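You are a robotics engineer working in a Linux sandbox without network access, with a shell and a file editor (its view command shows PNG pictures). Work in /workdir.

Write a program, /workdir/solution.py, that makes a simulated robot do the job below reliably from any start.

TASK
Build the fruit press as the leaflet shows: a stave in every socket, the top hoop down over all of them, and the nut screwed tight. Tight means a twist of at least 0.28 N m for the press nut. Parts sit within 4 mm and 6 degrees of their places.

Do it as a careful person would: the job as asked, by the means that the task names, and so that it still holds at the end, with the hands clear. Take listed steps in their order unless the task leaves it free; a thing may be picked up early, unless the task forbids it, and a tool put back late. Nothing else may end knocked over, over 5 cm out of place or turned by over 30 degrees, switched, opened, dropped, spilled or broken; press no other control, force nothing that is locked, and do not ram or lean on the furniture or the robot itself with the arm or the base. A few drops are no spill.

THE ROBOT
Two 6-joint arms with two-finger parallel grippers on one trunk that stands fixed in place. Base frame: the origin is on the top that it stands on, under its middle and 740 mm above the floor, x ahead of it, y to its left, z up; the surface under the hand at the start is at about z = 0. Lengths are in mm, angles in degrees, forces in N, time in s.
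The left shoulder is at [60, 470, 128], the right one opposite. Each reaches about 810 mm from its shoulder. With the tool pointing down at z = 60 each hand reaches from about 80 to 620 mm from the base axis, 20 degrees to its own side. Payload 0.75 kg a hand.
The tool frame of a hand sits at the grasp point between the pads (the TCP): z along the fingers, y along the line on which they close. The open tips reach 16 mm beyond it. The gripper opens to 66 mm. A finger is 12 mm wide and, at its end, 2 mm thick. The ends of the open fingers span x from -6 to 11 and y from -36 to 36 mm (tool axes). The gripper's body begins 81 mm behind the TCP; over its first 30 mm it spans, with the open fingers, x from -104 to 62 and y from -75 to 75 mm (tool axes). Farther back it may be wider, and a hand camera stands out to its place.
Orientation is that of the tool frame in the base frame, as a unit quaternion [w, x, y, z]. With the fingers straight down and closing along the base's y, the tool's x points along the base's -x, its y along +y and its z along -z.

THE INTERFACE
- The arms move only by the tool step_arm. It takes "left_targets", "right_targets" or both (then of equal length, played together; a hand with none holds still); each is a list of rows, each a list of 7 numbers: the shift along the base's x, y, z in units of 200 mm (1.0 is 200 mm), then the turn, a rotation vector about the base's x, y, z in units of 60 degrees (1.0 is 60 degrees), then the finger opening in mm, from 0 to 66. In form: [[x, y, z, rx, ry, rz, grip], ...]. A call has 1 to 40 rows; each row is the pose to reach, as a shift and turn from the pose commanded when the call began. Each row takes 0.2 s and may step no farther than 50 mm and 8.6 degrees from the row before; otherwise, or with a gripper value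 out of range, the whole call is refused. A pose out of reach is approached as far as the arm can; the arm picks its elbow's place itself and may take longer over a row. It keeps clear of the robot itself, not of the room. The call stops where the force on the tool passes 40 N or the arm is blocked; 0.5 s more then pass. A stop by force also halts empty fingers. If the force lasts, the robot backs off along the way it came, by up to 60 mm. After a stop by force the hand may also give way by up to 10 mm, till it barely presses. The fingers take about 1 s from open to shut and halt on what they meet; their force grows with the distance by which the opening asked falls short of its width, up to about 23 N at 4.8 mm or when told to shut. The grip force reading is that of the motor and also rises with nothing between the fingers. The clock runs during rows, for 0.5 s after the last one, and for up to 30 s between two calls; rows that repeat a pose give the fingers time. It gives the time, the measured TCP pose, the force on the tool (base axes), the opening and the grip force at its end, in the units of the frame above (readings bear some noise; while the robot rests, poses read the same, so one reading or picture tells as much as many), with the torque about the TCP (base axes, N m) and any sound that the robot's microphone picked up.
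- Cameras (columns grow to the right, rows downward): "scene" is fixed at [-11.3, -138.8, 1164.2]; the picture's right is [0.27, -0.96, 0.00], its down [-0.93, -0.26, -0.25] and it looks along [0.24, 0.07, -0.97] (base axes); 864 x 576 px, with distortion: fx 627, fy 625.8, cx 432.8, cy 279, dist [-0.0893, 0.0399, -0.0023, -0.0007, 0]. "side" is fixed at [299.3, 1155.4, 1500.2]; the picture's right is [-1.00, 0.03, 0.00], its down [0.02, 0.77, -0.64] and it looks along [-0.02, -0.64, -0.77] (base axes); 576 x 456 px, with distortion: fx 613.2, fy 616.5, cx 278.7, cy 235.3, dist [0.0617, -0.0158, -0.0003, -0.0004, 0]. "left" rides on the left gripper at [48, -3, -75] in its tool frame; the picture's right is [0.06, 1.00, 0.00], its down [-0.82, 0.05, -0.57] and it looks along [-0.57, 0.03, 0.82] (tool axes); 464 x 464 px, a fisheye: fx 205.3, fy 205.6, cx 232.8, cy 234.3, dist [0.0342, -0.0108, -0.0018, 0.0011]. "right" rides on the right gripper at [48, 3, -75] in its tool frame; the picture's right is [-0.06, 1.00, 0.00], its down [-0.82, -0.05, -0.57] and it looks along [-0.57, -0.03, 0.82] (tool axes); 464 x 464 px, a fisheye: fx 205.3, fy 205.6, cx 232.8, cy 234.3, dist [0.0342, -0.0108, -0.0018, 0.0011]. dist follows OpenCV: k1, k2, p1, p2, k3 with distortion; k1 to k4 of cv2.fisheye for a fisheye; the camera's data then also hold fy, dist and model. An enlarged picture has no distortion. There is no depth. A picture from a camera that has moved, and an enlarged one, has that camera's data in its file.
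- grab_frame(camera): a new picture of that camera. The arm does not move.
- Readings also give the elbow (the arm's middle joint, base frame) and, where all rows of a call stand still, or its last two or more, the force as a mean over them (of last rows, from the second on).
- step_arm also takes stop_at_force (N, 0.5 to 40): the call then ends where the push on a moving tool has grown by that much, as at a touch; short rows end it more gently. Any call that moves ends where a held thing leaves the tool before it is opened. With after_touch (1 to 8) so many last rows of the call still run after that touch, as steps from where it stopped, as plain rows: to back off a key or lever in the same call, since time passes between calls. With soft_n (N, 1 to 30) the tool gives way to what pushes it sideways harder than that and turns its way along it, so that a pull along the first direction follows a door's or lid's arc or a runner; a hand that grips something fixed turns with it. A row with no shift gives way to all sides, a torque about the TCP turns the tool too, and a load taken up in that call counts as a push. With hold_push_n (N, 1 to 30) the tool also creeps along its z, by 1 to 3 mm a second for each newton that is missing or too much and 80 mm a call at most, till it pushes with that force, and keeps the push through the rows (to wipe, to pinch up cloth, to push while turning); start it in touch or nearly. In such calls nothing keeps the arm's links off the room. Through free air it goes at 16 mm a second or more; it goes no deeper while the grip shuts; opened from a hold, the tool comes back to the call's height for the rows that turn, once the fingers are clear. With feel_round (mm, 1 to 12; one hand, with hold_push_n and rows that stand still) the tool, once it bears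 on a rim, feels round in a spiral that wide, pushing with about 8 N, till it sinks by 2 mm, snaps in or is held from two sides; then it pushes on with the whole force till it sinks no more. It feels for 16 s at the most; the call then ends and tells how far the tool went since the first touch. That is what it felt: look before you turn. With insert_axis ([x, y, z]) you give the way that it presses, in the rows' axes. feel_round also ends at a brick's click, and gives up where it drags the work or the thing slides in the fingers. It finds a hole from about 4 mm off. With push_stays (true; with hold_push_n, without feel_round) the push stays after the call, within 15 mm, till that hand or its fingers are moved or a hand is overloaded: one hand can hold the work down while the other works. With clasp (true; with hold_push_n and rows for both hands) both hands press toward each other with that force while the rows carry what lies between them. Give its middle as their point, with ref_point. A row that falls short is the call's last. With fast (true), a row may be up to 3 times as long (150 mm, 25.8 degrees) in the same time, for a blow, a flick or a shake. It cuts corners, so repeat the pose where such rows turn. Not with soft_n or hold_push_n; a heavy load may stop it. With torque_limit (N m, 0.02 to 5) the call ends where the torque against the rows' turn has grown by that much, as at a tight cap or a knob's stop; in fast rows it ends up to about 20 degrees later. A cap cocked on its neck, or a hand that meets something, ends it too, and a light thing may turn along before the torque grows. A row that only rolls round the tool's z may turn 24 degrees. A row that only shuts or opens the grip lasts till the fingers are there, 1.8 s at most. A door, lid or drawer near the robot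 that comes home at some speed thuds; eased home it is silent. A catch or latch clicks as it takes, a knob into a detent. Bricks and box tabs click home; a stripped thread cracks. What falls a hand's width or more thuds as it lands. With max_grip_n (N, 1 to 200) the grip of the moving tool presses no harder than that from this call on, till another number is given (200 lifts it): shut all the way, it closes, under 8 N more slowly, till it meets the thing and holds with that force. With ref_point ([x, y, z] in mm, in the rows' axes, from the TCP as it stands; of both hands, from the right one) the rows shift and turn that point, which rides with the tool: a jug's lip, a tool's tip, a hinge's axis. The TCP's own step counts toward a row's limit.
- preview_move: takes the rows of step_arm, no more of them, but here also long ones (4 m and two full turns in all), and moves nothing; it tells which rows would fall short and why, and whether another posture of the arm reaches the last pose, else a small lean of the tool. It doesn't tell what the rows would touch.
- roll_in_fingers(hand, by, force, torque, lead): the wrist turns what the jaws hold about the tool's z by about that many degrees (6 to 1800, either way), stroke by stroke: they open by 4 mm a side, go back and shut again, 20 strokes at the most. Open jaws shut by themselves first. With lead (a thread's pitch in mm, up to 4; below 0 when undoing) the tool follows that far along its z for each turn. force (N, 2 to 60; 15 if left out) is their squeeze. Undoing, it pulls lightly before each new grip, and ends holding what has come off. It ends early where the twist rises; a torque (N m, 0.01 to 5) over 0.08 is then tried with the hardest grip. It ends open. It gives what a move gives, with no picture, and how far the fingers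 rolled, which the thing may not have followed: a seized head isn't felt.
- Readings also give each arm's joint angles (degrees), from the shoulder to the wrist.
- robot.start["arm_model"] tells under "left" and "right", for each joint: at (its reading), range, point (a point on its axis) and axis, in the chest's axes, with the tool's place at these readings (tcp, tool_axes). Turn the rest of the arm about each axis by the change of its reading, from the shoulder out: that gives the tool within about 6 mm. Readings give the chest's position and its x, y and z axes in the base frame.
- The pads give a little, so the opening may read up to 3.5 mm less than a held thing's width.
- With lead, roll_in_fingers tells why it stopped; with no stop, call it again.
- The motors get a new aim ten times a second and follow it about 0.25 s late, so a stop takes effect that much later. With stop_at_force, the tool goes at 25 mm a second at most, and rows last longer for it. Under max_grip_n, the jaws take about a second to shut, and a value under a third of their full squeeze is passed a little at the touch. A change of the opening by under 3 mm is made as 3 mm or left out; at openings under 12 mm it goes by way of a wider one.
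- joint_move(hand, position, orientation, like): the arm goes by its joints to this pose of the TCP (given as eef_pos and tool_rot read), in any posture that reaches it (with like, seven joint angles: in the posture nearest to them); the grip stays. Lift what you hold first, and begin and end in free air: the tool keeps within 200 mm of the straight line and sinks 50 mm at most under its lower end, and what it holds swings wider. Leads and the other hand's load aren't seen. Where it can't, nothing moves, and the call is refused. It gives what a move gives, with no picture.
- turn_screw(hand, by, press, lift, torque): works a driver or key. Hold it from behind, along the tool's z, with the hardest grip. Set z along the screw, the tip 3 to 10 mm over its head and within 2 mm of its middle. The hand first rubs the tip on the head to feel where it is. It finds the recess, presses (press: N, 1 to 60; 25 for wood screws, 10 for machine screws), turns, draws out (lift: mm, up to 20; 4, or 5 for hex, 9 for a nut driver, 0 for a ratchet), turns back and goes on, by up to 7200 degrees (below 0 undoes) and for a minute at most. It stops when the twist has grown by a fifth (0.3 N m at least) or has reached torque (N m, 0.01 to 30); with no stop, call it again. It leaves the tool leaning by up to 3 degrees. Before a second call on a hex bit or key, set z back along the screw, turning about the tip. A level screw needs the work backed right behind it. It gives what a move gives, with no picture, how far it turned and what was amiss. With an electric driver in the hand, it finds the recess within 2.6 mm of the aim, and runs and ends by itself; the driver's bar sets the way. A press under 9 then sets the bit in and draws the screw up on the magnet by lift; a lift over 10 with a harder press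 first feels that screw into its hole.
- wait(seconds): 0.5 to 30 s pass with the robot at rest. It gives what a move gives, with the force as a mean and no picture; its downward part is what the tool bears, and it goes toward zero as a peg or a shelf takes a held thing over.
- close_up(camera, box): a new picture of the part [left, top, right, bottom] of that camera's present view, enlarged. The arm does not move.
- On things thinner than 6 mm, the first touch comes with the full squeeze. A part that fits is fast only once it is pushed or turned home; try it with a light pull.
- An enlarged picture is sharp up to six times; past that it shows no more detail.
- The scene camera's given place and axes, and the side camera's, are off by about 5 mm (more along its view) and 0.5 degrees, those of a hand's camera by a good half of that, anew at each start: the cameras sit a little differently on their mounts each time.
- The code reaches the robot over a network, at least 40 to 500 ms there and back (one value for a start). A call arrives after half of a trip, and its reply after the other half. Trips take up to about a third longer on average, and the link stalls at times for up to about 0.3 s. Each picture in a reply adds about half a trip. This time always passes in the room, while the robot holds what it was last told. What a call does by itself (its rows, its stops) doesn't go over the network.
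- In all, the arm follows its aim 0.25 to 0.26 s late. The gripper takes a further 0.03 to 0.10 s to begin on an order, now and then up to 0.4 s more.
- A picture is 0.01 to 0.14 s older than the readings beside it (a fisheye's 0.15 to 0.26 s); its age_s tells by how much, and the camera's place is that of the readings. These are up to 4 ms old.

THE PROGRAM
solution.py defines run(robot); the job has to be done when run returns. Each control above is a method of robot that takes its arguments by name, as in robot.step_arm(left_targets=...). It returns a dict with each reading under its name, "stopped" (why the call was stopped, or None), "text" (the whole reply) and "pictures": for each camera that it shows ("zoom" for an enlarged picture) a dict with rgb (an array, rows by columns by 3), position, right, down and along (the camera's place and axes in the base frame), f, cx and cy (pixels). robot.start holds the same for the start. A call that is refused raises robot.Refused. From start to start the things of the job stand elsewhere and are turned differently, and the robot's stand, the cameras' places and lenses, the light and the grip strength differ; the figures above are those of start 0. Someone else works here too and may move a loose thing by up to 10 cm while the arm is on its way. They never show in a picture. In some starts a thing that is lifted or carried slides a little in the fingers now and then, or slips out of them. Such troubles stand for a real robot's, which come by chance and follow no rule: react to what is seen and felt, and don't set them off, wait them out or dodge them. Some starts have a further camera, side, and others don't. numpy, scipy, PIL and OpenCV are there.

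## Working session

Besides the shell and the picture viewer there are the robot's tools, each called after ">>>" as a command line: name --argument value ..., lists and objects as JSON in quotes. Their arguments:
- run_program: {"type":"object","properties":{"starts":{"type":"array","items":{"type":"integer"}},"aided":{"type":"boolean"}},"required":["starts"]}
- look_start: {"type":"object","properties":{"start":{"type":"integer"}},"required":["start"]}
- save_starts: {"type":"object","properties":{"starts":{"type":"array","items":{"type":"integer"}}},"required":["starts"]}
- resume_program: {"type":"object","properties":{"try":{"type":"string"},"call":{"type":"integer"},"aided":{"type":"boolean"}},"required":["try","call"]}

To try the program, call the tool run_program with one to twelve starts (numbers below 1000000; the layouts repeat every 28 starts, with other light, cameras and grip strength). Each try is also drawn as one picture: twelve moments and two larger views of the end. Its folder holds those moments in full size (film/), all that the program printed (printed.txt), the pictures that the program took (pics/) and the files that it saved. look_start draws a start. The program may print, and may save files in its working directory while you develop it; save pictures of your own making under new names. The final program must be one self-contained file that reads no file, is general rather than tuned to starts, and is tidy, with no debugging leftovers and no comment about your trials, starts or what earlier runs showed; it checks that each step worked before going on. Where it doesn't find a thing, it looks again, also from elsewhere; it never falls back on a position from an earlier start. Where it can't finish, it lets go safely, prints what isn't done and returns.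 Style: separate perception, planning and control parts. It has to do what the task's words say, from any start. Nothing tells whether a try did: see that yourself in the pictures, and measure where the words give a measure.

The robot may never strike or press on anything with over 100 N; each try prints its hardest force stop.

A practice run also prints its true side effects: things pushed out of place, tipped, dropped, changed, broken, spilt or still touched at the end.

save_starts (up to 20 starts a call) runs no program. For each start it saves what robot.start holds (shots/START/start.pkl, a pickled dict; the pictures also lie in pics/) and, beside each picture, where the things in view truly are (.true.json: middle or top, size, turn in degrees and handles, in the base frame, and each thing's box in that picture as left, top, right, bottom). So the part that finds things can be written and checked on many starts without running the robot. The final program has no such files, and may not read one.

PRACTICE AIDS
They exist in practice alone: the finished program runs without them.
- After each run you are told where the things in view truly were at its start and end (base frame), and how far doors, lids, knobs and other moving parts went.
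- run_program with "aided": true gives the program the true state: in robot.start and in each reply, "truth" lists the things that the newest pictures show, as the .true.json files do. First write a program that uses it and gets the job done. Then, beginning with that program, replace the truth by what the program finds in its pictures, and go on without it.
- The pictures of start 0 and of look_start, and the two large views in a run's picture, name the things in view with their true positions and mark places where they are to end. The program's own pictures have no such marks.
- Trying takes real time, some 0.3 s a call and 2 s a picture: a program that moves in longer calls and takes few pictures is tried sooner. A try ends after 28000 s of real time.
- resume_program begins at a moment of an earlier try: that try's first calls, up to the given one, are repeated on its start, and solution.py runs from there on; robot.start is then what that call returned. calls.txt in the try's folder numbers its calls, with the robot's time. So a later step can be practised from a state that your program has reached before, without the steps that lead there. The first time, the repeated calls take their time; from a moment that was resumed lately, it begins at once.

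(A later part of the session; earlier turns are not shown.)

```bash
cd /workdir; ls; wc -l src/*.py; md5sum solution.py; ls runs | tail -30
```

```text
dev
pics
runs
shots
solution.py
src
start0
v
    30 src/00_head.py
   265 src/10_geometry.py
   173 src/20_parts.py
   136 src/30_kinematics.py
   180 src/40_camera.py
   212 src/42_search.py
   152 src/44_rummage.py
   201 src/50_planning.py
   532 src/52_moves.py
   191 src/60_control.py
   258 src/65_rig.py
   341 src/70_job.py
  2671 total
d55031d0c06105075e192c7a290476ba  solution.py
036_start108
036_start73
037_start73
038_start73
039_start132654
039_start181668
039_start30967
039_start610102
039_start628631
039_start747989
039_start793270
039_start855657
039_start858195
039_start860796
039_start900590
039_start962907
040_start858195
041_start858195
042_start232688
042_start252560
042_start377138
042_start435833
042_start501532
042_start523532
042_start605201
042_start606845
042_start705950
042_start788403
042_start930485
042_start985955
```

```bash
cd /workdir; cat src/00_head.py src/10_geometry.py src/20_parts.py src/30_kinematics.py
```

```text
"""Builds the fruit press of the leaflet with two arms.

Order of work: strainer disc, lower hoop, ten staves, top hoop, press plate,
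two crossed press blocks, washer, press nut.

Lengths are in mm and angles in degrees.  A pose is a 4x4 matrix.  A part's own
frame sits at the middle of its underside, with z up.
"""
import collections
import contextlib
import functools
import itertools

import cv2
import numpy as np
from scipy.optimize import least_squares
from scipy.spatial import ConvexHull
from scipy.spatial.transform import Rotation


class Setback(Exception):
    """A step did not work out."""


class Impasse(Setback):
    """There is nothing to be tried as things stand."""


# A fit to a picture that shows too little ends in a ValueError.
TROUBLES = Setback, ValueError
# =============================================================================
# Geometry
# =============================================================================

UP = np.array([0.0, 0.0, 1.0])


def turn(vector):
    """Rotation matrix of a rotation vector."""
    return cv2.Rodrigues(np.radians(np.asarray(vector, float)))[0]


def turn_of(matrix):
    """Rotation vector of a rotation matrix."""
    return Rotation.from_matrix(matrix[:3, :3]).as_rotvec(degrees=True)


def about_y(angle):
    c, s = np.cos(np.radians(angle)), np.sin(np.radians(angle))
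    return np.array([[c, 0, s], [0, 1, 0], [-s, 0, c]])


def about_z(angle):
    c, s = np.cos(np.radians(angle)), np.sin(np.radians(angle))
    return np.array([[c, -s, 0], [s, c, 0], [0, 0, 1]])


def pose(position=(0, 0, 0), rotation=None):
    T = np.eye(4)
    T[:3, 3] = position
    if rotation is not None:
        T[:3, :3] = rotation
    return T


def upright(x, y, z=0.0, yaw=0.0):
    return pose((x, y, z), about_z(yaw))


def turned(T, period):
    """T after each turn by the period about its own z; a period of 0 stands for any turn."""
    return [T @ upright(0, 0, 0, yaw) for yaw in np.arange(0, 360, period or 15)]


def flat(T, z=0.0):
    """The upright pose nearest to T, at the height z."""
    return upright(*T[:2, 3], z, yaw_of(T))


def inverse(T):
    return pose(-T[:3, :3].T @ T[:3, 3], T[:3, :3].T)


def carry(T, points):
    """Points given in the frame T, in the frame that T is given in."""
    return np.asarray(points, float) @ T[:3, :3].T + T[:3, 3]


def shifted(T, shift):
    return pose(T[:3, 3] + shift, T[:3, :3])


def nudged(T, step, pivot):
    """T turned by step[:3] about the pivot and shifted by step[3:]."""
    R = turn(step[:3])
    return pose(R @ (T[:3, 3] - pivot) + pivot + step[3:], R @ T[:3, :3])


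def step_between(A, B, pivot):
    """The step for which nudged(A, step, pivot) is B."""
    D = B @ inverse(A)
    return np.r_[turn_of(D), carry(D, pivot) - pivot]


def differs(A, B, angle, distance):
    step = step_between(A, B, A[:3, 3])
    return norm(step[:3]) > angle or norm(step[3:]) > distance


def blend(A, B, share):
    return nudged(A, step_between(A, B, A[:3, 3]) * share, A[:3, 3])


def heading(vector):
    return float(np.degrees(np.arctan2(vector[1], vector[0])))


def yaw_of(T):
    return heading(T[:3, 0])


def lean_of(T):
    return float(np.degrees(np.arccos(np.clip(T[2, 2], -1, 1))))


def is_upright(T):
    return lean_of(T) < 8


def wrap(angle, period=360.0):
    return (angle + period / 2) % period - period / 2


def norm(vectors):
    return np.linalg.norm(vectors, axis=-1)


def unit(vectors):
    vectors = np.asarray(vectors, float)
    return vectors / (norm(vectors)[..., None] + 1e-12)


def circle(radius, z, count=12, x=0.0):
    angles = np.arange(count) * 2 * np.pi / count
    return np.stack([x + radius * np.cos(angles), radius * np.sin(angles), 0 * angles + z], 1)


def thinned(array, count):
    return array[np.linspace(0, len(array) - 1, min(count, len(array))).astype(int)]


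class Tube:
    """A hollow or full cylinder round the z axis."""

    def __init__(self, inner, outer, bottom, top):
        self.inner, self.outer, self.bottom, self.top = inner, outer, bottom, top
        self.corners = np.r_[circle(outer, bottom, 4), circle(outer, top, 4)]

    def gap(self, points):
        r, z = norm(points[:, :2]), points[:, 2]
        across = np.maximum(r - self.outer, self.inner - r) if self.inner else r - self.outer
        along = np.maximum(z - self.top, self.bottom - z)
        return np.where((across > 0) & (along > 0), np.hypot(across, along), np.maximum(across, along))

    def hides(self, starts, rays, grow):
        """Which of the segments from starts to starts + rays pass through it."""
        dz = np.where(np.abs(rays[:, 2]) < 1e-9, 1e-9, rays[:, 2])
        a, b = (self.bottom - grow - starts[:, 2]) / dz, (self.top + grow - starts[:, 2]) / dz
        first, last = np.maximum(np.minimum(a, b), 0), np.minimum(np.maximum(a, b), 1)
        square = (rays[:, :2] ** 2).sum(1) + 1e-9
        middle = -(starts[:, :2] * rays[:, :2]).sum(1) / square
        miss = ((starts[:, :2] + rays[:, :2] * middle[:, None]) ** 2).sum(1)

        def length_within(radius):
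            half = np.sqrt(np.maximum(max(radius, 0) ** 2 - miss, 0) / square)
            return np.maximum(np.minimum(last, middle + half) - np.maximum(first, middle - half), 0)

        return length_within(self.outer + grow) - length_within(self.inner - grow) > 1e-6


class Hull:
    """The convex hull of some corners."""

    def __init__(self, corners):
        self.corners = np.asarray(corners, float)
        self.planes = np.unique(ConvexHull(self.corners).equations.round(6), axis=0)

    def gap(self, points):
        return (points @ self.planes[:, :3].T + self.planes[:, 3]).max(1)

    def hides(self, starts, rays, grow):
        height = starts @ self.planes[:, :3].T + self.planes[:, 3] - grow
        rate = rays @ self.planes[:, :3].T
        rate = np.where(np.abs(rate) < 1e-9, 1e-9, rate)
        crossing = -height / rate
        return np.where(rate < 0, crossing, 0).max(1).clip(0) < np.where(rate > 0, crossing, 1).min(1).clip(None, 1)

    def ridges(self):
        """Pairs of corners that share two faces."""
        on = np.abs(self.corners @ self.planes[:, :3].T + self.planes[:, 3]) < 1e-3
        return [(self.corners[i], self.corners[j]) for i, j in itertools.combinations(range(len(on)), 2)
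                if (on[i] & on[j]).sum() >= 2]


def box(x, y, z):
    """The box that spans the three ranges."""
    return Hull(list(itertools.product(x, y, z)))


class Shape:
    """Solids, for clearance and hiding, and the edges that show in a picture.

    An edge is kept as samples: a point, its tangent and, at the rim of a lit
    top face, the direction in which the picture gets darker (else zero).
    """

    def __init__(self, *solids):
        self.solids = list(solids)
        self.edges = np.zeros((0, 3, 3))
        self.barrels = []

    def ring(self, radius, z, spacing=2.5, darker=0, x=0.0):
        count = max(20, int(2 * np.pi * radius / spacing))
        angles = (np.arange(count) + 0.5) * 2 * np.pi / count
        out = np.stack([np.cos(angles), np.sin(angles), 0 * angles], 1)
        self.edges = np.r_[self.edges, np.stack([out * radius + (x, 0, z), np.cross(UP, out), out * darker], 1)]
        return self

    def line(self, a, b, spacing=2.5, darker=(0, 0, 0)):
        a, b = np.asarray(a, float), np.asarray(b, float)
        count = max(1, int(norm(b - a) / spacing))
        points = a + np.outer((np.arange(count) + 1) / (count + 1), b - a)
        self.edges = np.r_[self.edges, np.stack(np.broadcast_arrays(points, unit(b - a), darker), 1)]
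        return self

    def barrel(self, radius, a, b):
        """A cylinder wall round the line from a to b, of which the two outlines show."""
        self.barrels.append((radius, np.asarray(a, float), np.asarray(b, float)))
        return self

    def tube(self, inner, outer, bottom, top, spacing=2.5):
        self.solids.append(Tube(inner, outer, bottom, top))
        for z in (bottom, top):
            self.ring(outer, z, spacing)
            if inner:
                self.ring(inner, z, spacing)
        return self.barrel(outer, UP * bottom, UP * top) if top - bottom > 7 else self

    def hull(self, solid, spacing=2.5):
        self.solids.append(solid)
        for a, b in solid.ridges():
            self.line(a, b, spacing)
        return self

    def edges_from(self, eye):
        """The edge samples with the barrels' outlines as seen from the eye."""
        outlines = Shape()
        for radius, a, b in self.barrels:
            axis = unit(b - a)
            toward = eye - a - axis * ((eye - a) @ axis)
            share = radius / (norm(toward) + 1e-9)
            for side in (-1, 1) if share < 1 else ():
                out = unit(toward) * share + np.cross(axis, unit(toward)) * side * np.sqrt(1 - share ** 2)
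                outlines.line(a + out * radius, b + out * radius, 2.0)
        return np.r_[self.edges, outlines.edges]

    def hides(self, points, eye, grow):
        hidden = np.zeros(len(points), bool)
        for solid in self.solids:
            hidden |= solid.hides(points, eye - points, grow)
        return hidden

    def gap(self, points):
        return np.min([solid.gap(points) for solid in self.solids], axis=0)

    def corners(self):
        return np.concatenate([solid.corners for solid in self.solids])

    def core(self):
        """Some points well inside the solids."""
        points = np.random.default_rng(0).uniform(self.corners.min(0), self.corners.max(0), (6000, 3))
        gaps = self.gap(points)
        return points[gaps < max(0.5 * gaps.min(), -1.5)][:80]

    def bounds(self):
        """Middle and radius of a ball round the solids."""
        middle = (self.corners.min(0) + self.corners.max(0)) / 2
        return middle, norm(self.corners - middle).max()

    def frame(self, margin):
        """Points round the shape, a margin wide of it."""
        return np.concatenate([self.corners + step for step in margin * np.r_[np.eye(3)[:2], -np.eye(3)[:2]]])
# =============================================================================
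# The things, with their measures
# =============================================================================

FLOOR, SOCKET_TOP, COLLAR_TOP, RIM_TOP, SPINDLE_TOP = 40.0, 59.0, 66.1, 53.8, 192.0
STAVE_LENGTH, STAVE_CIRCLE = 110.0, 57.6
RACK_FLOOR, RACK_TOP, RACK_SLOTS = 6.0, 30.0, (-90, -45, 0, 45, 90)
THREAD_START, NUT_SEAT = 179.0, 167.0


def press_rims():
    """The pan with its spout, the collar and the spindle."""
    shape = Shape(Tube(0, 101.2, 0, FLOOR), Tube(98, 101.2, 0, RIM_TOP), Tube(72.3, 75, FLOOR, COLLAR_TOP),
                  Tube(0, 6, FLOOR, SPINDLE_TOP - 1), box((-126, -100), (-4, 4), (0, 42)))
    shape.ring(101.2, RIM_TOP, 4).ring(98, RIM_TOP, 4, darker=-1)
    shape.ring(75, COLLAR_TOP, 4, darker=1).ring(72.3, COLLAR_TOP, 4, darker=-1)
    return shape.ring(5, SPINDLE_TOP, 1).barrel(6, UP * (SPINDLE_TOP - 45), UP * (SPINDLE_TOP - 3))


@functools.cache
def press_shape(filled=()):
    """The whole base with its four feet and ten sockets, and with staves in the sockets at these yaws."""
    shape = press_rims()
    for yaw in filled:
        shape.hull(Hull(stave_solid(STAVE_CIRCLE, FLOOR).corners @ about_z(yaw).T), 8)
    for k in range(10):
        R = about_z(36 * k)
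        for radius, side in ((49.7, -1), (52.1, 1)):
            shape.line(R @ (radius, -15, SOCKET_TOP + 1.1), R @ (radius, 15, SOCKET_TOP + 1.1), 4, side * R[:, 0])
        for side in (-1, 1):
            shape.line(R @ (52.6, 14.5 * side, SOCKET_TOP), R @ (64.4, 14.5 * side, SOCKET_TOP), 2.5, -side * R[:, 1])
    for k in range(4):
        foot = np.array([(106, -9, 4), (122, -9, 4), (122, 9, 4), (106, 9, 4)]) @ about_z(45 + 90 * k).T
        shape.solids.append(Hull(np.r_[foot, foot * (1, 1, 0)]))
        for a, b in zip(foot, foot[1:]):
            shape.line(a, b, 3)
    return shape


def stave_solid(x=0.0, z=0.0):
    levels = ((0, 2), (4, 0), (STAVE_LENGTH - 4, 0), (STAVE_LENGTH, 2))
    return Hull([(x + i * (5 - cut), j * (14 - cut), z + level) for i in (-1, 1) for j in (-1, 1) for level, cut in levels])


def stave_shape():
    """Its short edges tell as much as its long ones, so they get as many samples."""
    shape = Shape(stave_solid())
    for a, b in shape.solids[0].ridges():
        shape.line(a, b, max(0.6, norm(b - a) / 20))
    return shape


def rack_shape(filled):
    shape = Shape().hull(box((-111.8, 111.8), (-23.3, 23.3), (0, RACK_TOP)), 4)
    for x in RACK_SLOTS:
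        if x in filled:
            shape.hull(stave_solid(x, RACK_FLOOR), 4)
        else:
            rim = np.array([(x - 6, -15.2), (x + 6, -15.2), (x + 6, 15.2), (x - 6, 15.2)])
            for a, b in zip(rim, np.roll(rim, 1, 0)):
                shape.line((*a, RACK_TOP), (*b, RACK_TOP))
    return shape


def nut_shape():
    shape = Shape().tube(6.45, 16, 0, 22, 1.5)
    for side in (-1, 1):
        x = 43.0 * side
        shape.solids += [Hull([(a * side, *p[:2] + (0, 16)) for a in (15, 38) for p in circle(4.7, 0)]),
                         Hull(np.r_[circle(5, 8, x=x), circle(8.5, 13, x=x), circle(8.5, 19, x=x), circle(5, 24, x=x)])]
        shape.barrel(4.8, (17 * side, 0, 16), (34 * side, 0, 16))
        shape.ring(8.5, 13, 2, x=x).ring(8.5, 19, 2, x=x).ring(5, 24, 2, x=x)
    return shape


def leaflet_shape():
    corners = [(0, -210, 0), (0, 210, 0), (140, 210, 262), (140, -210, 262)]
    shape = Shape(Hull(corners + [(188, -210, 0), (188, 210, 0)]))
    for a, b in zip(corners, corners[1:] + corners[:1]):
        shape.line(a, b, 10)
    return shape


def foot_plates(shoulders):
    """The rims of the plates on which the arms stand, without their rear sides."""
    shape, rim = Shape(), circle(110.4, 4.5, 8) @ about_z(-157.5).T
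    for shoulder in shoulders:
        for a, b in itertools.pairwise(rim + shoulder * (1, 1, 0)):
            shape.line(a, b, 6)
    return shape


def finger_shape(width):
    """Both fingers in the tool's frame, with the edges of their ends."""
    shape = Shape()
    for side in (-1, 1):
        def at(x, out, z):
            return x, side * (width / 2 + out), z

        levels = ((16, -1.6, 8.5, 0, 1.7), (-36, -20, 22, 4, 25.5), (-52, -27, 31, 7, 29), (-76, -19, 25, 7, 29))
        shape.solids.append(Hull([at(x, out, z) for z, *xs, inner, outer in levels for x in xs for out in (inner, outer)]))
        shape.line(at(-1.6, 0, 16), at(8.5, 0, 16), 0.5)
        shape.line(at(-1.6, 0, 16), at(-15.3, 3.9, -24), 1.5).line(at(8.5, 1.7, 16), at(16.8, 19.4, -24), 1.5)
    return shape


class Kind:
    """A kind of thing: its shape, the turn after which it looks the same (0 if round) and its colour.

    The colour is given as ranges of warmth, greenness and lightness against the
    table's, and shows at the face points.  It may stand at any yaw unless a range is given.
    Its rests are the ways in which it can lie on the table, the handiest first.
    """

    def __init__(self, name, shape, period, faces, colour, reversible=False, rests=(np.eye(3),), yaws=None):
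        self.name, self.shape, self.period, self.colour, self.rests = name, shape, period, colour, rests
        self.faces = np.asarray(faces, float)
        self.flips = [np.eye(4), pose(2 * shape.bounds[0], about_y(180))][:1 + reversible]
        self.yaws = yaws or (0, period or 1)

    def alike(self, T):
        """The poses in which it takes the same room as at T."""
        return [U @ flip for U in turned(T, self.period) for flip in self.flips]

    def middle(self, T):
        return carry(T, self.shape.bounds[0])

    def righted(self, T):
        """The same pose with a reversible thing's z pointing up rather than down."""
        return max((T @ flip for flip in self.flips), key=lambda U: U[2, 2])

    def spread(self, T, lean, yaw, side, height):
        """How far off a pose may be; the yaw of a round thing that lies level is left alone."""
        return lean, lean, yaw if self.period or abs(T[2, 2]) < 0.99 else 0.01, side, side, height


RED = (0.9, 2.0), (-0.75, -0.25), (-2.0, -0.3)
OAK = (0.6, 1.1), (0.0, 0.13), (-0.8, 0.2)
WALNUT = (0.5, 1.05), (-0.14, 0.0), (-1.6, -0.45)
BLACK = (-0.15, 0.35), (-0.08, 0.08), (-3.0, -0.55)
STEEL = (0.12, 0.45), (-0.08, 0.08), (-1.2, 0.4)
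BRASS = (0.4, 1.8), (0.12, 0.45), (-1.1, 0.4)
PAPER = (0.15, 0.5), (-0.08, 0.08), (-0.45, 0.6)


@functools.cache
def rack_with(filled):
    """A rack with staves in these of its slots.  It shows by the colour of their tops, or else by its own."""
    tops = [(x, y, RACK_FLOOR + STAVE_LENGTH) for x in filled for y in (-6, 6)], OAK
    board = [(x, y, RACK_TOP) for x in (-70, 25, 70) for y in (-19, 19)], WALNUT
    period = 180 if set(filled) == {-x for x in filled} else 360
    return Kind("rack", rack_shape(filled), period, *(tops if len(filled) > 1 else board))


UPSIDE_DOWN, ON_ITS_SIDES = about_y(180), (about_y(90), about_y(90) @ about_z(90))

RIMS = press_rims()
PRESS = Kind("press", press_shape(), 36, np.r_[circle(87, FLOOR), circle(68, SOCKET_TOP)], RED)
FEET = Kind("press", PRESS.shape, 90, np.r_[circle(119, 4, 4), circle(106, 4, 4)] @ about_z(45).T, RED)
RACK, EMPTY_RACK = rack_with(RACK_SLOTS), rack_with(())
STRAINER = Kind("strainer disc", Shape().tube(6.75, 46, 0, 3, 2).tube(6.75, 14, 3, 15, 1.5), 0, circle(35, 3), STEEL)
LOWER_HOOP = Kind("lower hoop", Shape().tube(65.35, 68.5, 0, 20), 0, circle(67, 20, 24), BLACK, True)
STAVE = Kind("stave", stave_shape(), 180, [(0, y, STAVE_LENGTH) for y in (-8, 0, 8)], OAK, True, ON_ITS_SIDES)
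TOP_HOOP = Kind("top hoop", Shape(Tube(48.5, 68.3, 0, 19), Tube(46.8, 70, 0, 2)).ring(48.7, 19).ring(68.1, 19).ring(70, 0),
                0, circle(58, 19), RED)
PLATE = Kind("press plate", Shape().tube(7.1, 45, 0, 12, 2).tube(7.1, 21, 12, 25, 1.5), 0, circle(35, 12), OAK)
BLOCK = Kind("press block", Shape().hull(box((-34, 34), (-20, 20), (0, 39)), 2).ring(7.1, 39, 1.5), 180,
             [(x, y, 39) for x in (-27, -15, 15, 27) for y in (-13, 13)], WALNUT, True, (np.eye(3), *ON_ITS_SIDES))
WASHER = Kind("washer", Shape().tube(6.75, 19, 0, 9, 1.5), 0, circle(13, 9), BRASS, True)
NUT = Kind("press nut", nut_shape(), 180, np.r_[circle(11, 22, 4), [(x, 0, 22) for x in (-43, -26, 26, 43)]], BLACK)
LEAFLET = Kind("leaflet", leaflet_shape(), 360,
               [(0.47 * a, y, 0.88 * a) for a in (8, 80, 150, 220, 289) for y in (-202, -100, 0, 100, 202)], PAPER, yaws=(-45, 45))
STOCK = (PRESS, RACK, RACK, LEAFLET, TOP_HOOP, LOWER_HOOP, PLATE, STRAINER, BLOCK, BLOCK, NUT, WASHER)
# =============================================================================
# Kinematics
# =============================================================================

UPPER_ARM = np.array([60.0, 0.0, 300.0])
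FOREARM = 300.0
WRIST_TO_TCP = 199.7
JOINT_LOW = np.array([-175.0, -104.0, 2.0, -175.0, -105.0, -175.0])
JOINT_HIGH = np.array([175.0, 70.0, 178.0, 175.0, 126.0, 175.0])
FINGERS_DOWN = np.diag([-1.0, 1.0, -1.0])


def loads(q):
    """How hard the arm's weight pulls on each joint, as a share of the most."""
    upper, fore = np.sin(np.radians([q[1] + 11.3, q[1] + q[2]]))
    hand = (about_y(q[1] + q[2]) @ about_z(q[3]) @ about_y(q[4]))[:, 2]
    return np.array([0, 0.55 * upper + 0.4 * fore + 0.12 * hand[0], fore + 0.3 * hand[0], -fore * hand[1], hand[0], 0])


class Linkage:
    """The nominal arm.  Joints: waist, shoulder, elbow, forearm roll, wrist pitch, tool roll."""

    def __init__(self, shoulder):
        self.shoulder = np.asarray(shoulder, float)

    def frames(self, q):
        """Elbow, wrist and tool pose."""
        R = about_z(q[0]) @ about_y(q[1])
        elbow = self.shoulder + R @ UPPER_ARM
        R = R @ about_y(q[2])
        wrist = elbow + R[:, 2] * FOREARM
        R = R @ about_z(q[3]) @ about_y(q[4]) @ about_z(q[5])
        return elbow, wrist, pose(wrist + R[:, 2] * WRIST_TO_TCP, R)

    def tool(self, q):
        return self.frames(q)[2]

    def joints(self, T):
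        """The elbow-up, wrist-down posture for a tool pose; None beyond its reach."""
        wrist = T[:3, 3] - T[:3, 2] * WRIST_TO_TCP - self.shoulder
        upper, kink = norm(UPPER_ARM), np.arctan2(UPPER_ARM[0], UPPER_ARM[2])
        cosine = (wrist @ wrist - upper ** 2 - FOREARM ** 2) / (2 * upper * FOREARM)
        if abs(cosine) > 1:
            return None
        bend = np.arccos(cosine)
        lean = (np.arctan2(norm(wrist[:2]), wrist[2])
                - np.arctan2(FOREARM * np.sin(bend), upper + FOREARM * np.cos(bend)))
        arm = [heading(wrist), np.degrees(lean - kink), np.degrees(bend + kink)]
        M = (about_z(arm[0]) @ about_y(arm[1] + arm[2])).T @ T[:3, :3]
        return np.array(arm + [heading(M[:, 2]), np.degrees(np.arccos(np.clip(M[2, 2], -1, 1))),
                               heading([-M[2, 0], M[2, 1]])])

    def room(self, q):
        """How many degrees a posture stays from the joints' ends, a straight elbow or wrist, and the forearm."""
        if q is None:
            return -1.0
        forearm = (about_y(q[4]) @ about_z(q[5]))[2] * -1
        block_to_forearm = np.degrees(np.arccos(forearm @ unit((-1, 0, 1))))
        return min((q - JOINT_LOW).min(), (JOINT_HIGH - q).min(), q[2] - 28, q[4] - 12, 110 - abs(q[3]), block_to_forearm - 25)

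    def jacobian(self, q, point=None):
        """Step of the tool (turn, then shift of the point) for a degree of each joint."""
        T = self.tool(q)
        point = T[:3, 3] if point is None else point
        return np.stack([step_between(T, self.tool(q + d * 0.01), point) * 100 for d in np.eye(6)], 1)

    def rows_between(self, start, goal):
        """Evenly spaced postures up to the goal, near enough to each other to be rows."""
        for count in itertools.count(1):
            postures = np.linspace(start, goal, count + 1)
            tools = [self.tool(q) for q in postures]
            steps = np.array([step_between(A, B, A[:3, 3]) for A, B in zip(tools, tools[1:])])
            rolls_only = np.abs(goal - start)[:5].max() < 1e-6
            if norm(steps[:, :3]).max() < (23 if rolls_only else 8.4) and norm(steps[:, 3:]).max() < 48:
                return postures[1:]


class Calibration:
    """Where the tool and its camera truly are for given joint readings.

    The unknowns are the joints' offsets, their sag under the arm's weight, the
    camera's seat on the gripper and the shoulder's place in the room.  They are
    fitted to what the camera has seen of the press.  What is left over at the
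    latest sighting is kept as a local correction.
    """

    SPREAD = np.r_[[2.0] * 6, [0.7] * 4, [0.4] * 3, [0.4] * 3, [0.5] * 3, [10.0, 10.0, 3.0]]
    USUAL = np.r_[[0.0] * 6, 0.0, 1.0, 0.0, 0.0, [0.0] * 12]
    SCATTER = np.diag([0.12] * 3 + [0.4] * 3) ** 2

    def __init__(self, linkage, mount):
        self.linkage, self.seat = linkage, mount
        self.values = self.USUAL.copy()
        self.sightings = []
        self.local = np.eye(4)

    @property
    def is_made(self):
        return len(self.sightings) > 3

    def mount(self, values=None):
        values = self.values if values is None else values
        return nudged(self.seat, values[10:16], np.array([0, 0, 16]))

    def stand(self, values):
        return nudged(np.eye(4), values[16:], self.linkage.shoulder)

    @staticmethod
    def bend(q, values):
        return values[:6] + np.r_[0, values[6:10], 0] * loads(q)

    def modelled(self, q, values):
        return self.stand(values) @ self.linkage.tool(q + self.bend(q, values))

    def tool(self, q):
        return self.local @ self.modelled(q, self.values)

    def joints(self, T):
        """The readings at which the tool is truly at T; None beyond its reach."""
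        bent = self.linkage.joints(inverse(self.local @ self.stand(self.values)) @ T)
        return None if bent is None else bent - self.bend(bent - self.bend(bent, self.values), self.values)

    def add_sighting(self, q, camera, information, pivot):
        """The camera's pose was measured, with this information on a step about the pivot."""
        covariance = np.linalg.inv(information + 1e-4 * np.eye(6)) + self.SCATTER
        self.sightings.append((q, camera, np.linalg.cholesky(np.linalg.inv(covariance)).T, pivot))
        self.sightings = self.sightings[:6] + self.sightings[6:][-14:]

        def misfit(values):
            mount = self.mount(values)
            errors = [root @ step_between(seen, self.modelled(q, values) @ mount, pivot)
                      for q, seen, root, pivot in self.sightings]
            return np.concatenate([(values - self.USUAL) / self.SPREAD] + [e / (1 + e @ e / 30) ** 0.25 for e in errors])

        self.values = least_squares(misfit, self.values, x_scale=self.SPREAD, max_nfev=8).x
        self.local = camera @ inverse(self.modelled(q, self.values) @ self.mount())
```

```bash
cd /workdir; cat src/50_planning.py src/42_search.py
```

```text
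# =============================================================================
# Planning: free ways for an arm
# =============================================================================

DRAWN_IN = np.array([0.0, -35.0, 95.0, 0.0, 110.0, 0.0])


def skin(solid, spacing):
    """Points spread over a solid's surface."""
    if isinstance(solid, Tube):
        levels = np.linspace(solid.bottom, solid.top, int((solid.top - solid.bottom) / spacing) + 2)
        return np.concatenate([circle(radius, z, int(6.3 * radius / spacing) + 6)
                               for radius in (solid.inner, solid.outer) if radius for z in levels])
    points = []
    for triangle in solid.corners[ConvexHull(solid.corners).simplices]:
        n = int(norm(triangle - np.roll(triangle, 1, 0)).max() / spacing) + 1
        points.append(np.array([(i, j, n - i - j) for i in range(n + 1) for j in range(n + 1 - i)]) / n @ triangle)
    points = np.concatenate(points)
    return points[np.unique(np.round(points / (0.6 * spacing)), axis=0, return_index=True)[1]]


HAND_BODY = Shape(box((-21, 21), (-77, 77), (-99, -74)), box((-34, 36), (-26, 26), (-135, -85)),
                  box((-22, 22), (-26, 26), (-215, -135)), box((25, 67), (-11, 11), (-92, -69)),
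                  Hull([(x, y, z) for y in (-23, 23)
                        for x, z in ((-53, -114), (-98, -92), (-109, -115), (-65, -137), (-34, -125))]))
PAD = np.array([3.4, 0.0, 11.0])
BODY_SKIN = np.concatenate([skin(solid, 11) for solid in HAND_BODY.solids])
FINGER_SKIN = np.concatenate([skin(solid, 4.5) for solid in finger_shape(1).solids])


def hand_skin(opening):
    return np.r_[FINGER_SKIN + np.outer(np.sign(FINGER_SKIN[:, 1]), (0, (opening - 1) / 2, 0)), BODY_SKIN]


@functools.cache
def part_skin(kind):
    return np.concatenate([skin(solid, 8) for solid in kind.shape.solids])


@functools.cache
def footprint(kind):
    """The room on the table that a thing keeps from others."""
    points = (circle(101, 0, 24) if kind is PRESS else part_skin(kind))[:, :2]
    heights = -15, kind.shape.corners[:, 2].max() + 15
    return Shape(Hull([(*point, z) for point in points[ConvexHull(points).vertices] for z in heights]))


def limb(a, b, radius):
    """A rod from a to b, as a (shape, pose) pair."""
    z = unit(b - a)
    x = unit(np.cross(z, (0.31, 0.9, 0.3)))
    return Shape(Tube(0, radius, -0.6 * radius, norm(b - a) + 0.6 * radius)), pose(a, np.stack([x, np.cross(z, x), z], 1))


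def arm_solids(arm, q, opening):
    elbow, tool = arm.linkage.frames(q)[0], arm.calibration.tool(q)
    return [limb(arm.linkage.shoulder, elbow, 55), limb(elbow, carry(tool, UP * -WRIST_TO_TCP), 50),
            (HAND_BODY, tool), (finger_shape(opening), tool)]


def way_off(T):
    """The direction in which the fingers of a tool at T slide off what lies between them: up, unless they close aslant."""
    return unit(UP - T[:3, 1] * T[2, 1]) if T[2, 2] < -0.3 else -T[:3, 2]


def fixtures(shoulder):
    """The robot's body, given one of its shoulders: the camera mast and the feet of the arms."""
    mast = [(Shape(Tube(0, 49, 0, 58), Tube(0, 38, 58, 95)), np.eye(4)), limb(UP * 80, np.array([-180, 0, 680]), 25)]
    foot = Shape(Tube(0, 106, 0, 9), Tube(0, 66, 0, 80), Tube(0, 52, 80, 150), box((-190, 0), (-55, 55), (0, 60)))
    return mast + [(foot, upright(shoulder[0], side * shoulder[1])) for side in (1, -1)]


def keep_outs(shoulder):
    """Where the robot lets no hand be commanded: its body, and a wide block round each foot."""
    outline = (107, 52), (85, 84), (44, 99), (-190, 122)
    block = Shape(Hull([(x, side * y, z) for x, y in outline for side in (1, -1) for z in (0, 87)]))
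    return fixtures(shoulder) + [(block, upright(shoulder[0], side * shoulder[1])) for side in (1, -1)]


def least_gap(points, obstacles, least):
    """How far the points stay from the (shape, pose) pairs, if that is under least."""
    for shape, T in obstacles:
        middle, size = shape.bounds
        near = points[norm(points - carry(T, middle)) < size + max(least, 0)]
        if len(near):
            least = min(least, shape.gap(carry(inverse(T), near)).min())
    return least


def clearance(points, obstacles, radius=0.0):
    """How far balls round the points stay from the obstacles, up to 40 mm.  They may come right down to the table."""
    return least_gap(points, obstacles, min(40.0 + radius, points[:, 2].min() + 8)) - radius


def arm_clearance(arm, q, points, obstacles):
    """The clearance of the forearm and of points that ride with the tool.

    The robot shuns its own body by the commanded pose, so that has to be clear too.
    """
    T, commanded = arm.calibration.tool(q), arm.linkage.tool(q - arm.band(q)[0])
    forearm = np.linspace(arm.linkage.frames(q)[0], carry(T, UP * -WRIST_TO_TCP), 20)
    gap = min(clearance(carry(T, points), obstacles), clearance(forearm, obstacles, 35))
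    return least_gap(carry(commanded, points), arm.keep_outs, gap)


def leaning(arm, T, pivot, least=0, elbow=0):
    """The posture for a tool pose, leant back about the pivot as far as the reach and the elbow's least bend ask."""
    axis = unit(np.cross(T[:3, 3] - arm.linkage.shoulder, UP))
    for lean in range(least, 70, 2):
        q = arm.calibration.joints(nudged(T, np.r_[axis * lean, 0, 0, 0], pivot))
        if arm.linkage.room(q) > (4 if lean else 1) and q[2] > elbow:
            return q, lean
    raise Setback("a pose is out of reach")


def column(arm, q, height, point, slant):
    """Postures from q on that lift a point of the tool, slowly at first, as far as the arm can.

    With a slant the tool also comes in toward the shoulder, after the first 20 mm.
    The elbow stays bent, as with a straight one the joints' friction reads as a large force.
    """
    T = arm.calibration.tool(q)
    inward = (arm.linkage.shoulder - T[:3, 3]) * (1, 1, 0)
    postures, risen, lean = [q], 0.0, 0
    while risen < height:
        risen = min(height, risen + np.clip(0.5 * risen, 5, 25))
        shift = UP * risen + inward * np.clip(slant * (risen - 20) / norm(inward), 0, 0.4)
        try:
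            q, lean = leaning(arm, shifted(T, shift), carry(T, point) + shift, lean, min(46, postures[0][2] - 5))
        except Setback:
            break
        postures.append(q)
    return postures


def unveiling(arm, others):
    """Postures that lift the load till other things no longer hide its end from the hand's camera."""
    postures = column(arm, arm.q, 100, arm.in_hand[:3, 3], 0)
    for count, q in enumerate(postures):
        T = arm.calibration.tool(q)
        view = arm.outlook(T)
        view.screens = []
        if view.hidden(carry(T @ arm.in_hand, arm.load.kind.shape.corners), others).mean() < 0.2:
            return postures[1:count + 1]
    return postures[1:]


def swing(arm, start, goal):
    """Postures between two others, with all joints speeding up and slowing down together."""
    count = int(1.3 * len(arm.linkage.rows_between(start, goal))) + 2
    speeds = np.minimum(np.minimum(np.arange(count), np.arange(count)[::-1]) + 0.7, 2.5)
    return list(start + np.outer(np.cumsum(speeds) / speeds.sum(), goal - start))


def route(arm, goal, points, point, obstacles):
    """The lowest free way to a posture: up, across and down.  To get round the mast the arm draws in on its way.

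    The points, in the tool's frame, cover the hand and what it holds.
    """
    def room(postures):
        return min(arm_clearance(arm, q, points, obstacles) for q in postures)

    ends = arm.q, goal
    lowest = [carry(arm.calibration.tool(q), points)[:, 2].min() for q in ends]
    snug = min(3.0, room(ends) - 1.5)
    ways = []
    for (draws_in, slant), level in itertools.product(((False, 0), (True, 0), (True, 1.2)), (65, 105, 140, 175, 215, 250, 290)):
        up, down = [column(arm, q, level - low, point, slant) for q, low in zip(ends, lowest)]
        via = [DRAWN_IN + (up[-1] + down[-1]) * (0.5, 0, 0, 0, 0, 0.5)] if draws_in else []
        across = [q for a, b in itertools.pairwise([up[-1], *via, down[-1]]) for q in swing(arm, a, b)]
        ways.append((min(room(across) - 20, room(up + down) - snug), room(across), up[1:] + across + down[-2::-1]))
        if ways[-1][0] > 0:
            return ways[-1][2]
    _, gap, way = max(ways, key=lambda way: min(way[1], 25) + way[0])
    if gap < 3:
        raise Setback("there is no free way")
    return way


def way_clear(arm, points, obstacles):
    """The short shift of the tool that gains most room, for an arm that is hemmed in."""
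    def room(shift):
        q = arm.calibration.joints(shifted(arm.tool, shift))
        return arm_clearance(arm, q, points, obstacles) if arm.linkage.room(q) > 0 else -np.inf

    shifts, snug = np.r_[[UP * 30], circle(22, 22), circle(30, 3)], min(room(0 * UP), 5) - 1
    return max((shift for shift in shifts if min(room(shift / 3), room(shift / 1.5)) > snug), key=room, default=0 * UP)


def overlook(arm, point, tilt=0, roll=0, side=0):
    """The posture in which the fingers point at a place from 200 mm higher up."""
    R = (about_z(heading(point - arm.linkage.shoulder)) @ turn((side, 0, 0)) @ about_y(-tilt) @ about_z(roll)
         @ FINGERS_DOWN)
    return leaning(arm, pose(point + R[:, 2] * 200 / R[2, 2], R), point)[0]


def spanner(arm, nut, height, roll=0.0):
    """The posture with the fingers' ends astride the nut's axis, at a height over its underside."""
    point = nut[:3, 3] + UP * height
    R = about_z(heading(point - arm.linkage.shoulder)) @ FINGERS_DOWN
    return np.r_[leaning(arm, pose(point - R @ (0, 0, 6), R), point)[0][:5], roll]
# =============================================================================
# Perception: finding things
# =============================================================================

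BINS = 8
SEEN, PROVEN, SURE, CERTAIN = 0.5, 0.7, 0.75, 0.88


def edge_fields(image):
    """For each of a few directions of an edge's normal, how near each pixel is to such an edge."""
    image = cv2.GaussianBlur(image, (0, 0), 0.6)
    dx, dy = cv2.Sobel(image, -1, 1, 0) / 8, cv2.Sobel(image, -1, 0, 1) / 8
    brightness = cv2.blur(image.mean(2), (7, 7))
    ways = [(float(np.cos(a)), float(np.sin(a))) for a in np.arange(BINS) * np.pi / BINS]
    strengths = [contrast(dx * x + dy * y, brightness) for x, y in ways]
    strongest = np.max(strengths, axis=0)
    fields = []
    for (x, y), strength in zip(np.round(ways).astype(int), strengths):
        across = np.zeros((3, 3), np.uint8)
        across[1, 1] = across[1 + y, 1 + x] = across[1 - y, 1 - x] = 1
        crest = (strength >= cv2.dilate(strength, across)) & (strength > 0.94 * strongest)
        marks = (np.clip((strength - 0.012) / 0.06, 0, 1) * crest).astype(np.float32)
        fields.append(cv2.GaussianBlur(cv2.dilate(marks, np.ones((3, 3))), (0, 0), 0.9))
    return np.array(fields)


def direction_bins(normals):
    return np.round(np.arctan2(normals[..., 1], normals[..., 0]) / np.pi * BINS).astype(int) % BINS


def agreement(view, shrink, points, normals):
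    """Mean nearness to an edge of the shrunk picture, for each row of points."""
    level = max(0, round(2 * np.log2(shrink)))
    size = np.round(view.size / 2 ** (level / 2)).astype(int)
    if level not in view.fields:
        view.fields[level] = edge_fields(cv2.resize(view.image, size, interpolation=cv2.INTER_AREA))
    pixels = view.pixels(points)
    x, y = np.moveaxis(((pixels + 0.5) * size / view.size).astype(int).clip(0, size - 1), -1, 0)
    return np.where(view.shows(pixels, 0), view.fields[level][direction_bins(normals), y, x], 0.25).mean(-1)


def home_in(view, shape, start, spread, others=(), pivot=None):
    """The pose within about twice the spread (three turns, three shifts) whose edges agree best."""
    rng = np.random.default_rng(0)
    pivot = start[:3, 3] if pivot is None else pivot
    edges, _, normals = visible_edges(view, shape, start, others)
    if len(edges) < 12:
        return start, 0.0
    points, normals = carry(start, thinned(edges[:, 0], 160)) - pivot, thinned(normals, 160)
    middle = points.mean(0) + pivot
    lever = np.radians(norm(points).mean())
    spread, scale = np.asarray(spread, float), view.scale_at(middle)
    steps = np.r_[np.zeros((1, 6)), rng.normal(size=(2500, 6)) * spread]
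    blur = max(spread[3:].max() / 3, 1.5 / scale)
    while True:
        for _ in range(2):
            turns = Rotation.from_rotvec(steps[:, :3], degrees=True).as_matrix()
            moved = points @ turns.transpose(0, 2, 1) + (pivot + steps[:, 3:])[:, None]
            scores = agreement(view, blur * scale / 1.5, moved, normals)
            order = np.argsort(0.004 * ((steps / spread) ** 2).sum(1) - scores)[:40]
            best, score = steps[order[0]], scores[order[0]]
            jitter = rng.normal(size=(40, 16, 6)) * np.minimum(spread / 2, 0.5 * blur / np.r_[[lever] * 3, 1, 1, 1])
            jitter[:, :, 3:] += rng.normal(size=(40, 16, 1)) * np.minimum(spread[3:] / 2, 1.5 * blur) * unit(middle - view.eye)
            jitter[:, 0] = 0
            steps = (steps[order][:, None] + jitter).reshape(-1, 6)
        if blur * scale < 3.2:
            return nudged(start, best, pivot), score
        blur /= 2


def measure(view, shape, start, spread, others=(), pivot=None):
    """Finds the shape near the start pose and fits it closely."""
    near, _ = home_in(view, shape, start, spread, others, pivot)
    return fit_shape(view, shape, near, spread, 4, others, pivot, expected=start)


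def table_grid(x_range, y_range, step):
    x, y = np.meshgrid(np.arange(*x_range, step), np.arange(*y_range, step))
    return np.stack([x, y, 0.0 * x], -1)


def table_colour(view):
    """The usual colour of the table top in this picture."""
    pixels = view.pixels(table_grid((0, 600), (-600, 600), 12))
    colours = view.sample(pixels[view.shows(pixels)])
    warmth = np.log((colours[:, 0] + 6) / (colours[:, 2] + 6))
    colours = colours[warmth <= np.median(warmth)]
    return np.median(colours[colours.sum(1) >= np.percentile(colours.sum(1), 30)], axis=0)


def likeness(colours, table, ranges):
    """From 0 to 1: how well colours fall into ranges of warmth, greenness and lightness."""
    red, green, blue = np.moveaxis(np.log((colours + 6) / (table + 6)), -1, 0)
    features = red - blue, green - (red + blue) / 2, (red + green + blue) / 3
    outside = sum((np.maximum(np.maximum(low - value, value - high), 0) / slack) ** 2
                  for value, (low, high), slack in zip(features, ranges, (0.12, 0.04, 0.2)))
    return np.exp(-0.5 * outside)


def colour_match(view, kind, T):
    points = carry(T, kind.faces if is_upright(T) else kind.shape.core)
    pixels = view.pixels(points)
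    seen = view.shows(pixels) & ~view.hidden(points)
    return float(np.where(seen, likeness(view.sample(pixels), view.table, kind.colour), 0.3).mean())


def conviction(view, kind, fit):
    """From 0 to 1: how well both edges and colour speak for a fit."""
    return fit.support * np.sqrt(colour_match(view, kind, fit.pose))


def sweep(view, kind, area):
    """Likely poses of a thing that stands on the table within the area's x and y ranges, the likeliest first.

    The picture is laid flat at the heights of the thing's upper edges and faces,
    where trying every place is a matter of shifting it.
    """
    edges = kind.shape.edges[np.abs(kind.shape.edges[:, 1, 2]) < 0.1]
    for eye in circle(400, 1000, 4):
        edges = edges[~kind.shape.hides(edges[:, 0], eye, -0.25)]
    edges = thinned(edges, 80)
    size = norm(edges[:, 0, :2]).max()
    step = float(np.clip(size / 25, 2.0, 8))
    rim = int(size / step) + 2
    grid = table_grid(*[(low - rim * step, high + rim * step) for low, high in area], step)
    rows, columns = np.array(grid.shape[:2]) - 2 * rim
    smooth = cv2.GaussianBlur(view.image, (0, 0), 0.35 * step * view.scale_at(grid.mean((0, 1))))

    @functools.cache
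    def laid(level):
        pixels = view.pixels(grid + UP * 10 * level)
        return view.sample(pixels, smooth), view.shows(pixels)

    @functools.cache
    def fields(level):
        return np.where(laid(level)[1], edge_fields(laid(level)[0]), np.float32(0.25))

    @functools.cache
    def colour(level):
        return np.where(laid(level)[1], likeness(laid(level)[0], view.table, kind.colour), 0.3).astype(np.float32)

    def gathered(points, layer):
        total = np.zeros((rows, columns), np.float32)
        for i, (x, y, level) in enumerate(np.round(points / (step, step, 10)).astype(int)):
            total += layer(i, level)[rim + y:rim + y + rows, rim + x:rim + x + columns]
        return total / len(points)

    best, yaws = np.zeros((2, rows, columns), np.float32)
    for yaw in np.arange(*kind.yaws, np.degrees(2.5 * step / size)):
        R = about_z(yaw)
        bins = direction_bins(np.cross(edges[:, 1] @ R.T, UP))
        scores = (gathered(edges[:, 0] @ R.T, lambda i, level: fields(level)[bins[i]])
                  * np.sqrt(gathered(kind.faces @ R.T, lambda i, level: colour(level))))
        yaws[scores > best] = yaw
        best = np.maximum(best, scores)
    while best.max() > 0.12:
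        row, column = np.unravel_index(best.argmax(), best.shape)
        yield upright(*grid[rim + row, rim + column], yaws[row, column])
        cv2.circle(best, (int(column), int(row)), rim // 2, 0, -1)


def candidates(view, kind, area, possible=lambda T: True):
    """Possible poses at which the picture may show such a thing on the table, the surest first."""
    poses = itertools.islice(filter(possible, itertools.islice(sweep(view, kind, area), 40)), 5)
    side = max(3.0, kind.shape.bounds[1] / 25)
    fits = [measure(view, kind.shape, T, (0.4, 0.4, 3, side, side, 3)) for T in poses]
    scores = [conviction(view, kind, fit) for fit in fits]
    return [fits[i].pose for i in np.argsort(scores)[::-1] if scores[i] > 0.15]


def misplacement(view, shoulders):
    """What has to be done to the given pose of a fixed camera for the arms' feet to show where they stand."""
    fit = measure(view, foot_plates(shoulders), np.eye(4), (0.1, 0.1, 0.5, 10, 10, 8))
    return inverse(fit.pose) if fit.support > 0.4 else np.eye(4)


def fit_press(view, start, spread, yaws, others=()):
    """Fits the press by its round rims first, and then by its sockets and feet at the best of these yaws."""
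    def worth(T):
        edges, _, normals = visible_edges(view, PRESS.shape, T, others)
        return agreement(view, 1.5, carry(T, edges[:, 0]), normals) + 0.05 * colour_match(view, FEET, T) if len(edges) else 0

    pivot = carry(start, (0, 0, 60))
    T = measure(view, RIMS, start, (*spread[:2], 0.01, *spread[3:]), others, pivot).pose
    T = max((T @ upright(0, 0, 0, yaw) for yaw in yaws), key=worth)
    return measure(view, PRESS.shape, T, (0.7, 0.7, 1, 1.5, 1.5, 3), others, pivot)


def seek_press(view, T, others):
    """Fits the press when the camera may be some centimetres and degrees off."""
    places = itertools.islice(sweep(view, PRESS, [(value - 70, value + 70) for value in T[:2, 3]]), 1)
    starts = [T] + [upright(*U[:2, 3], 0, yaw_of(T)) for U in places]
    return max((fit_press(view, start, (3, 3, 0, 8, 8, 10), np.arange(-14, 15, 1.5), others) for start in starts),
               key=lambda fit: fit.support)


def confirm(view, kind, starts, others=()):
    """Looks in an enlarged picture for a thing near the starts.  Gives the proof of it, 0 if it is not seen, and its pose.

    Edges that are hidden prove nothing.
    """
    def proof(fit):
        if fit.count <= 40 or fit.support <= 0.55 or conviction(close, kind, fit) <= 0.35:
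            return 0
        return fit.count / len(facing_edges(close, kind.shape, fit.pose)) * np.sqrt(colour_match(close, kind, fit.pose))

    close = view.closer(np.concatenate([carry(T, kind.shape.frame(10)) for T in starts]))
    if kind is PRESS:
        fits = [fit_press(close, T, kind.spread(T, 0.6, 2, 2, 6), np.arange(-90, 90, 1.5)) for T in starts]
    else:
        fits = [measure(close, kind.shape, T, kind.spread(T, 0.6, 2, 2.3, 6), others) for T in starts]
    return max(((proof(fit), fit.pose) for fit in fits), key=lambda pair: pair[0])
```

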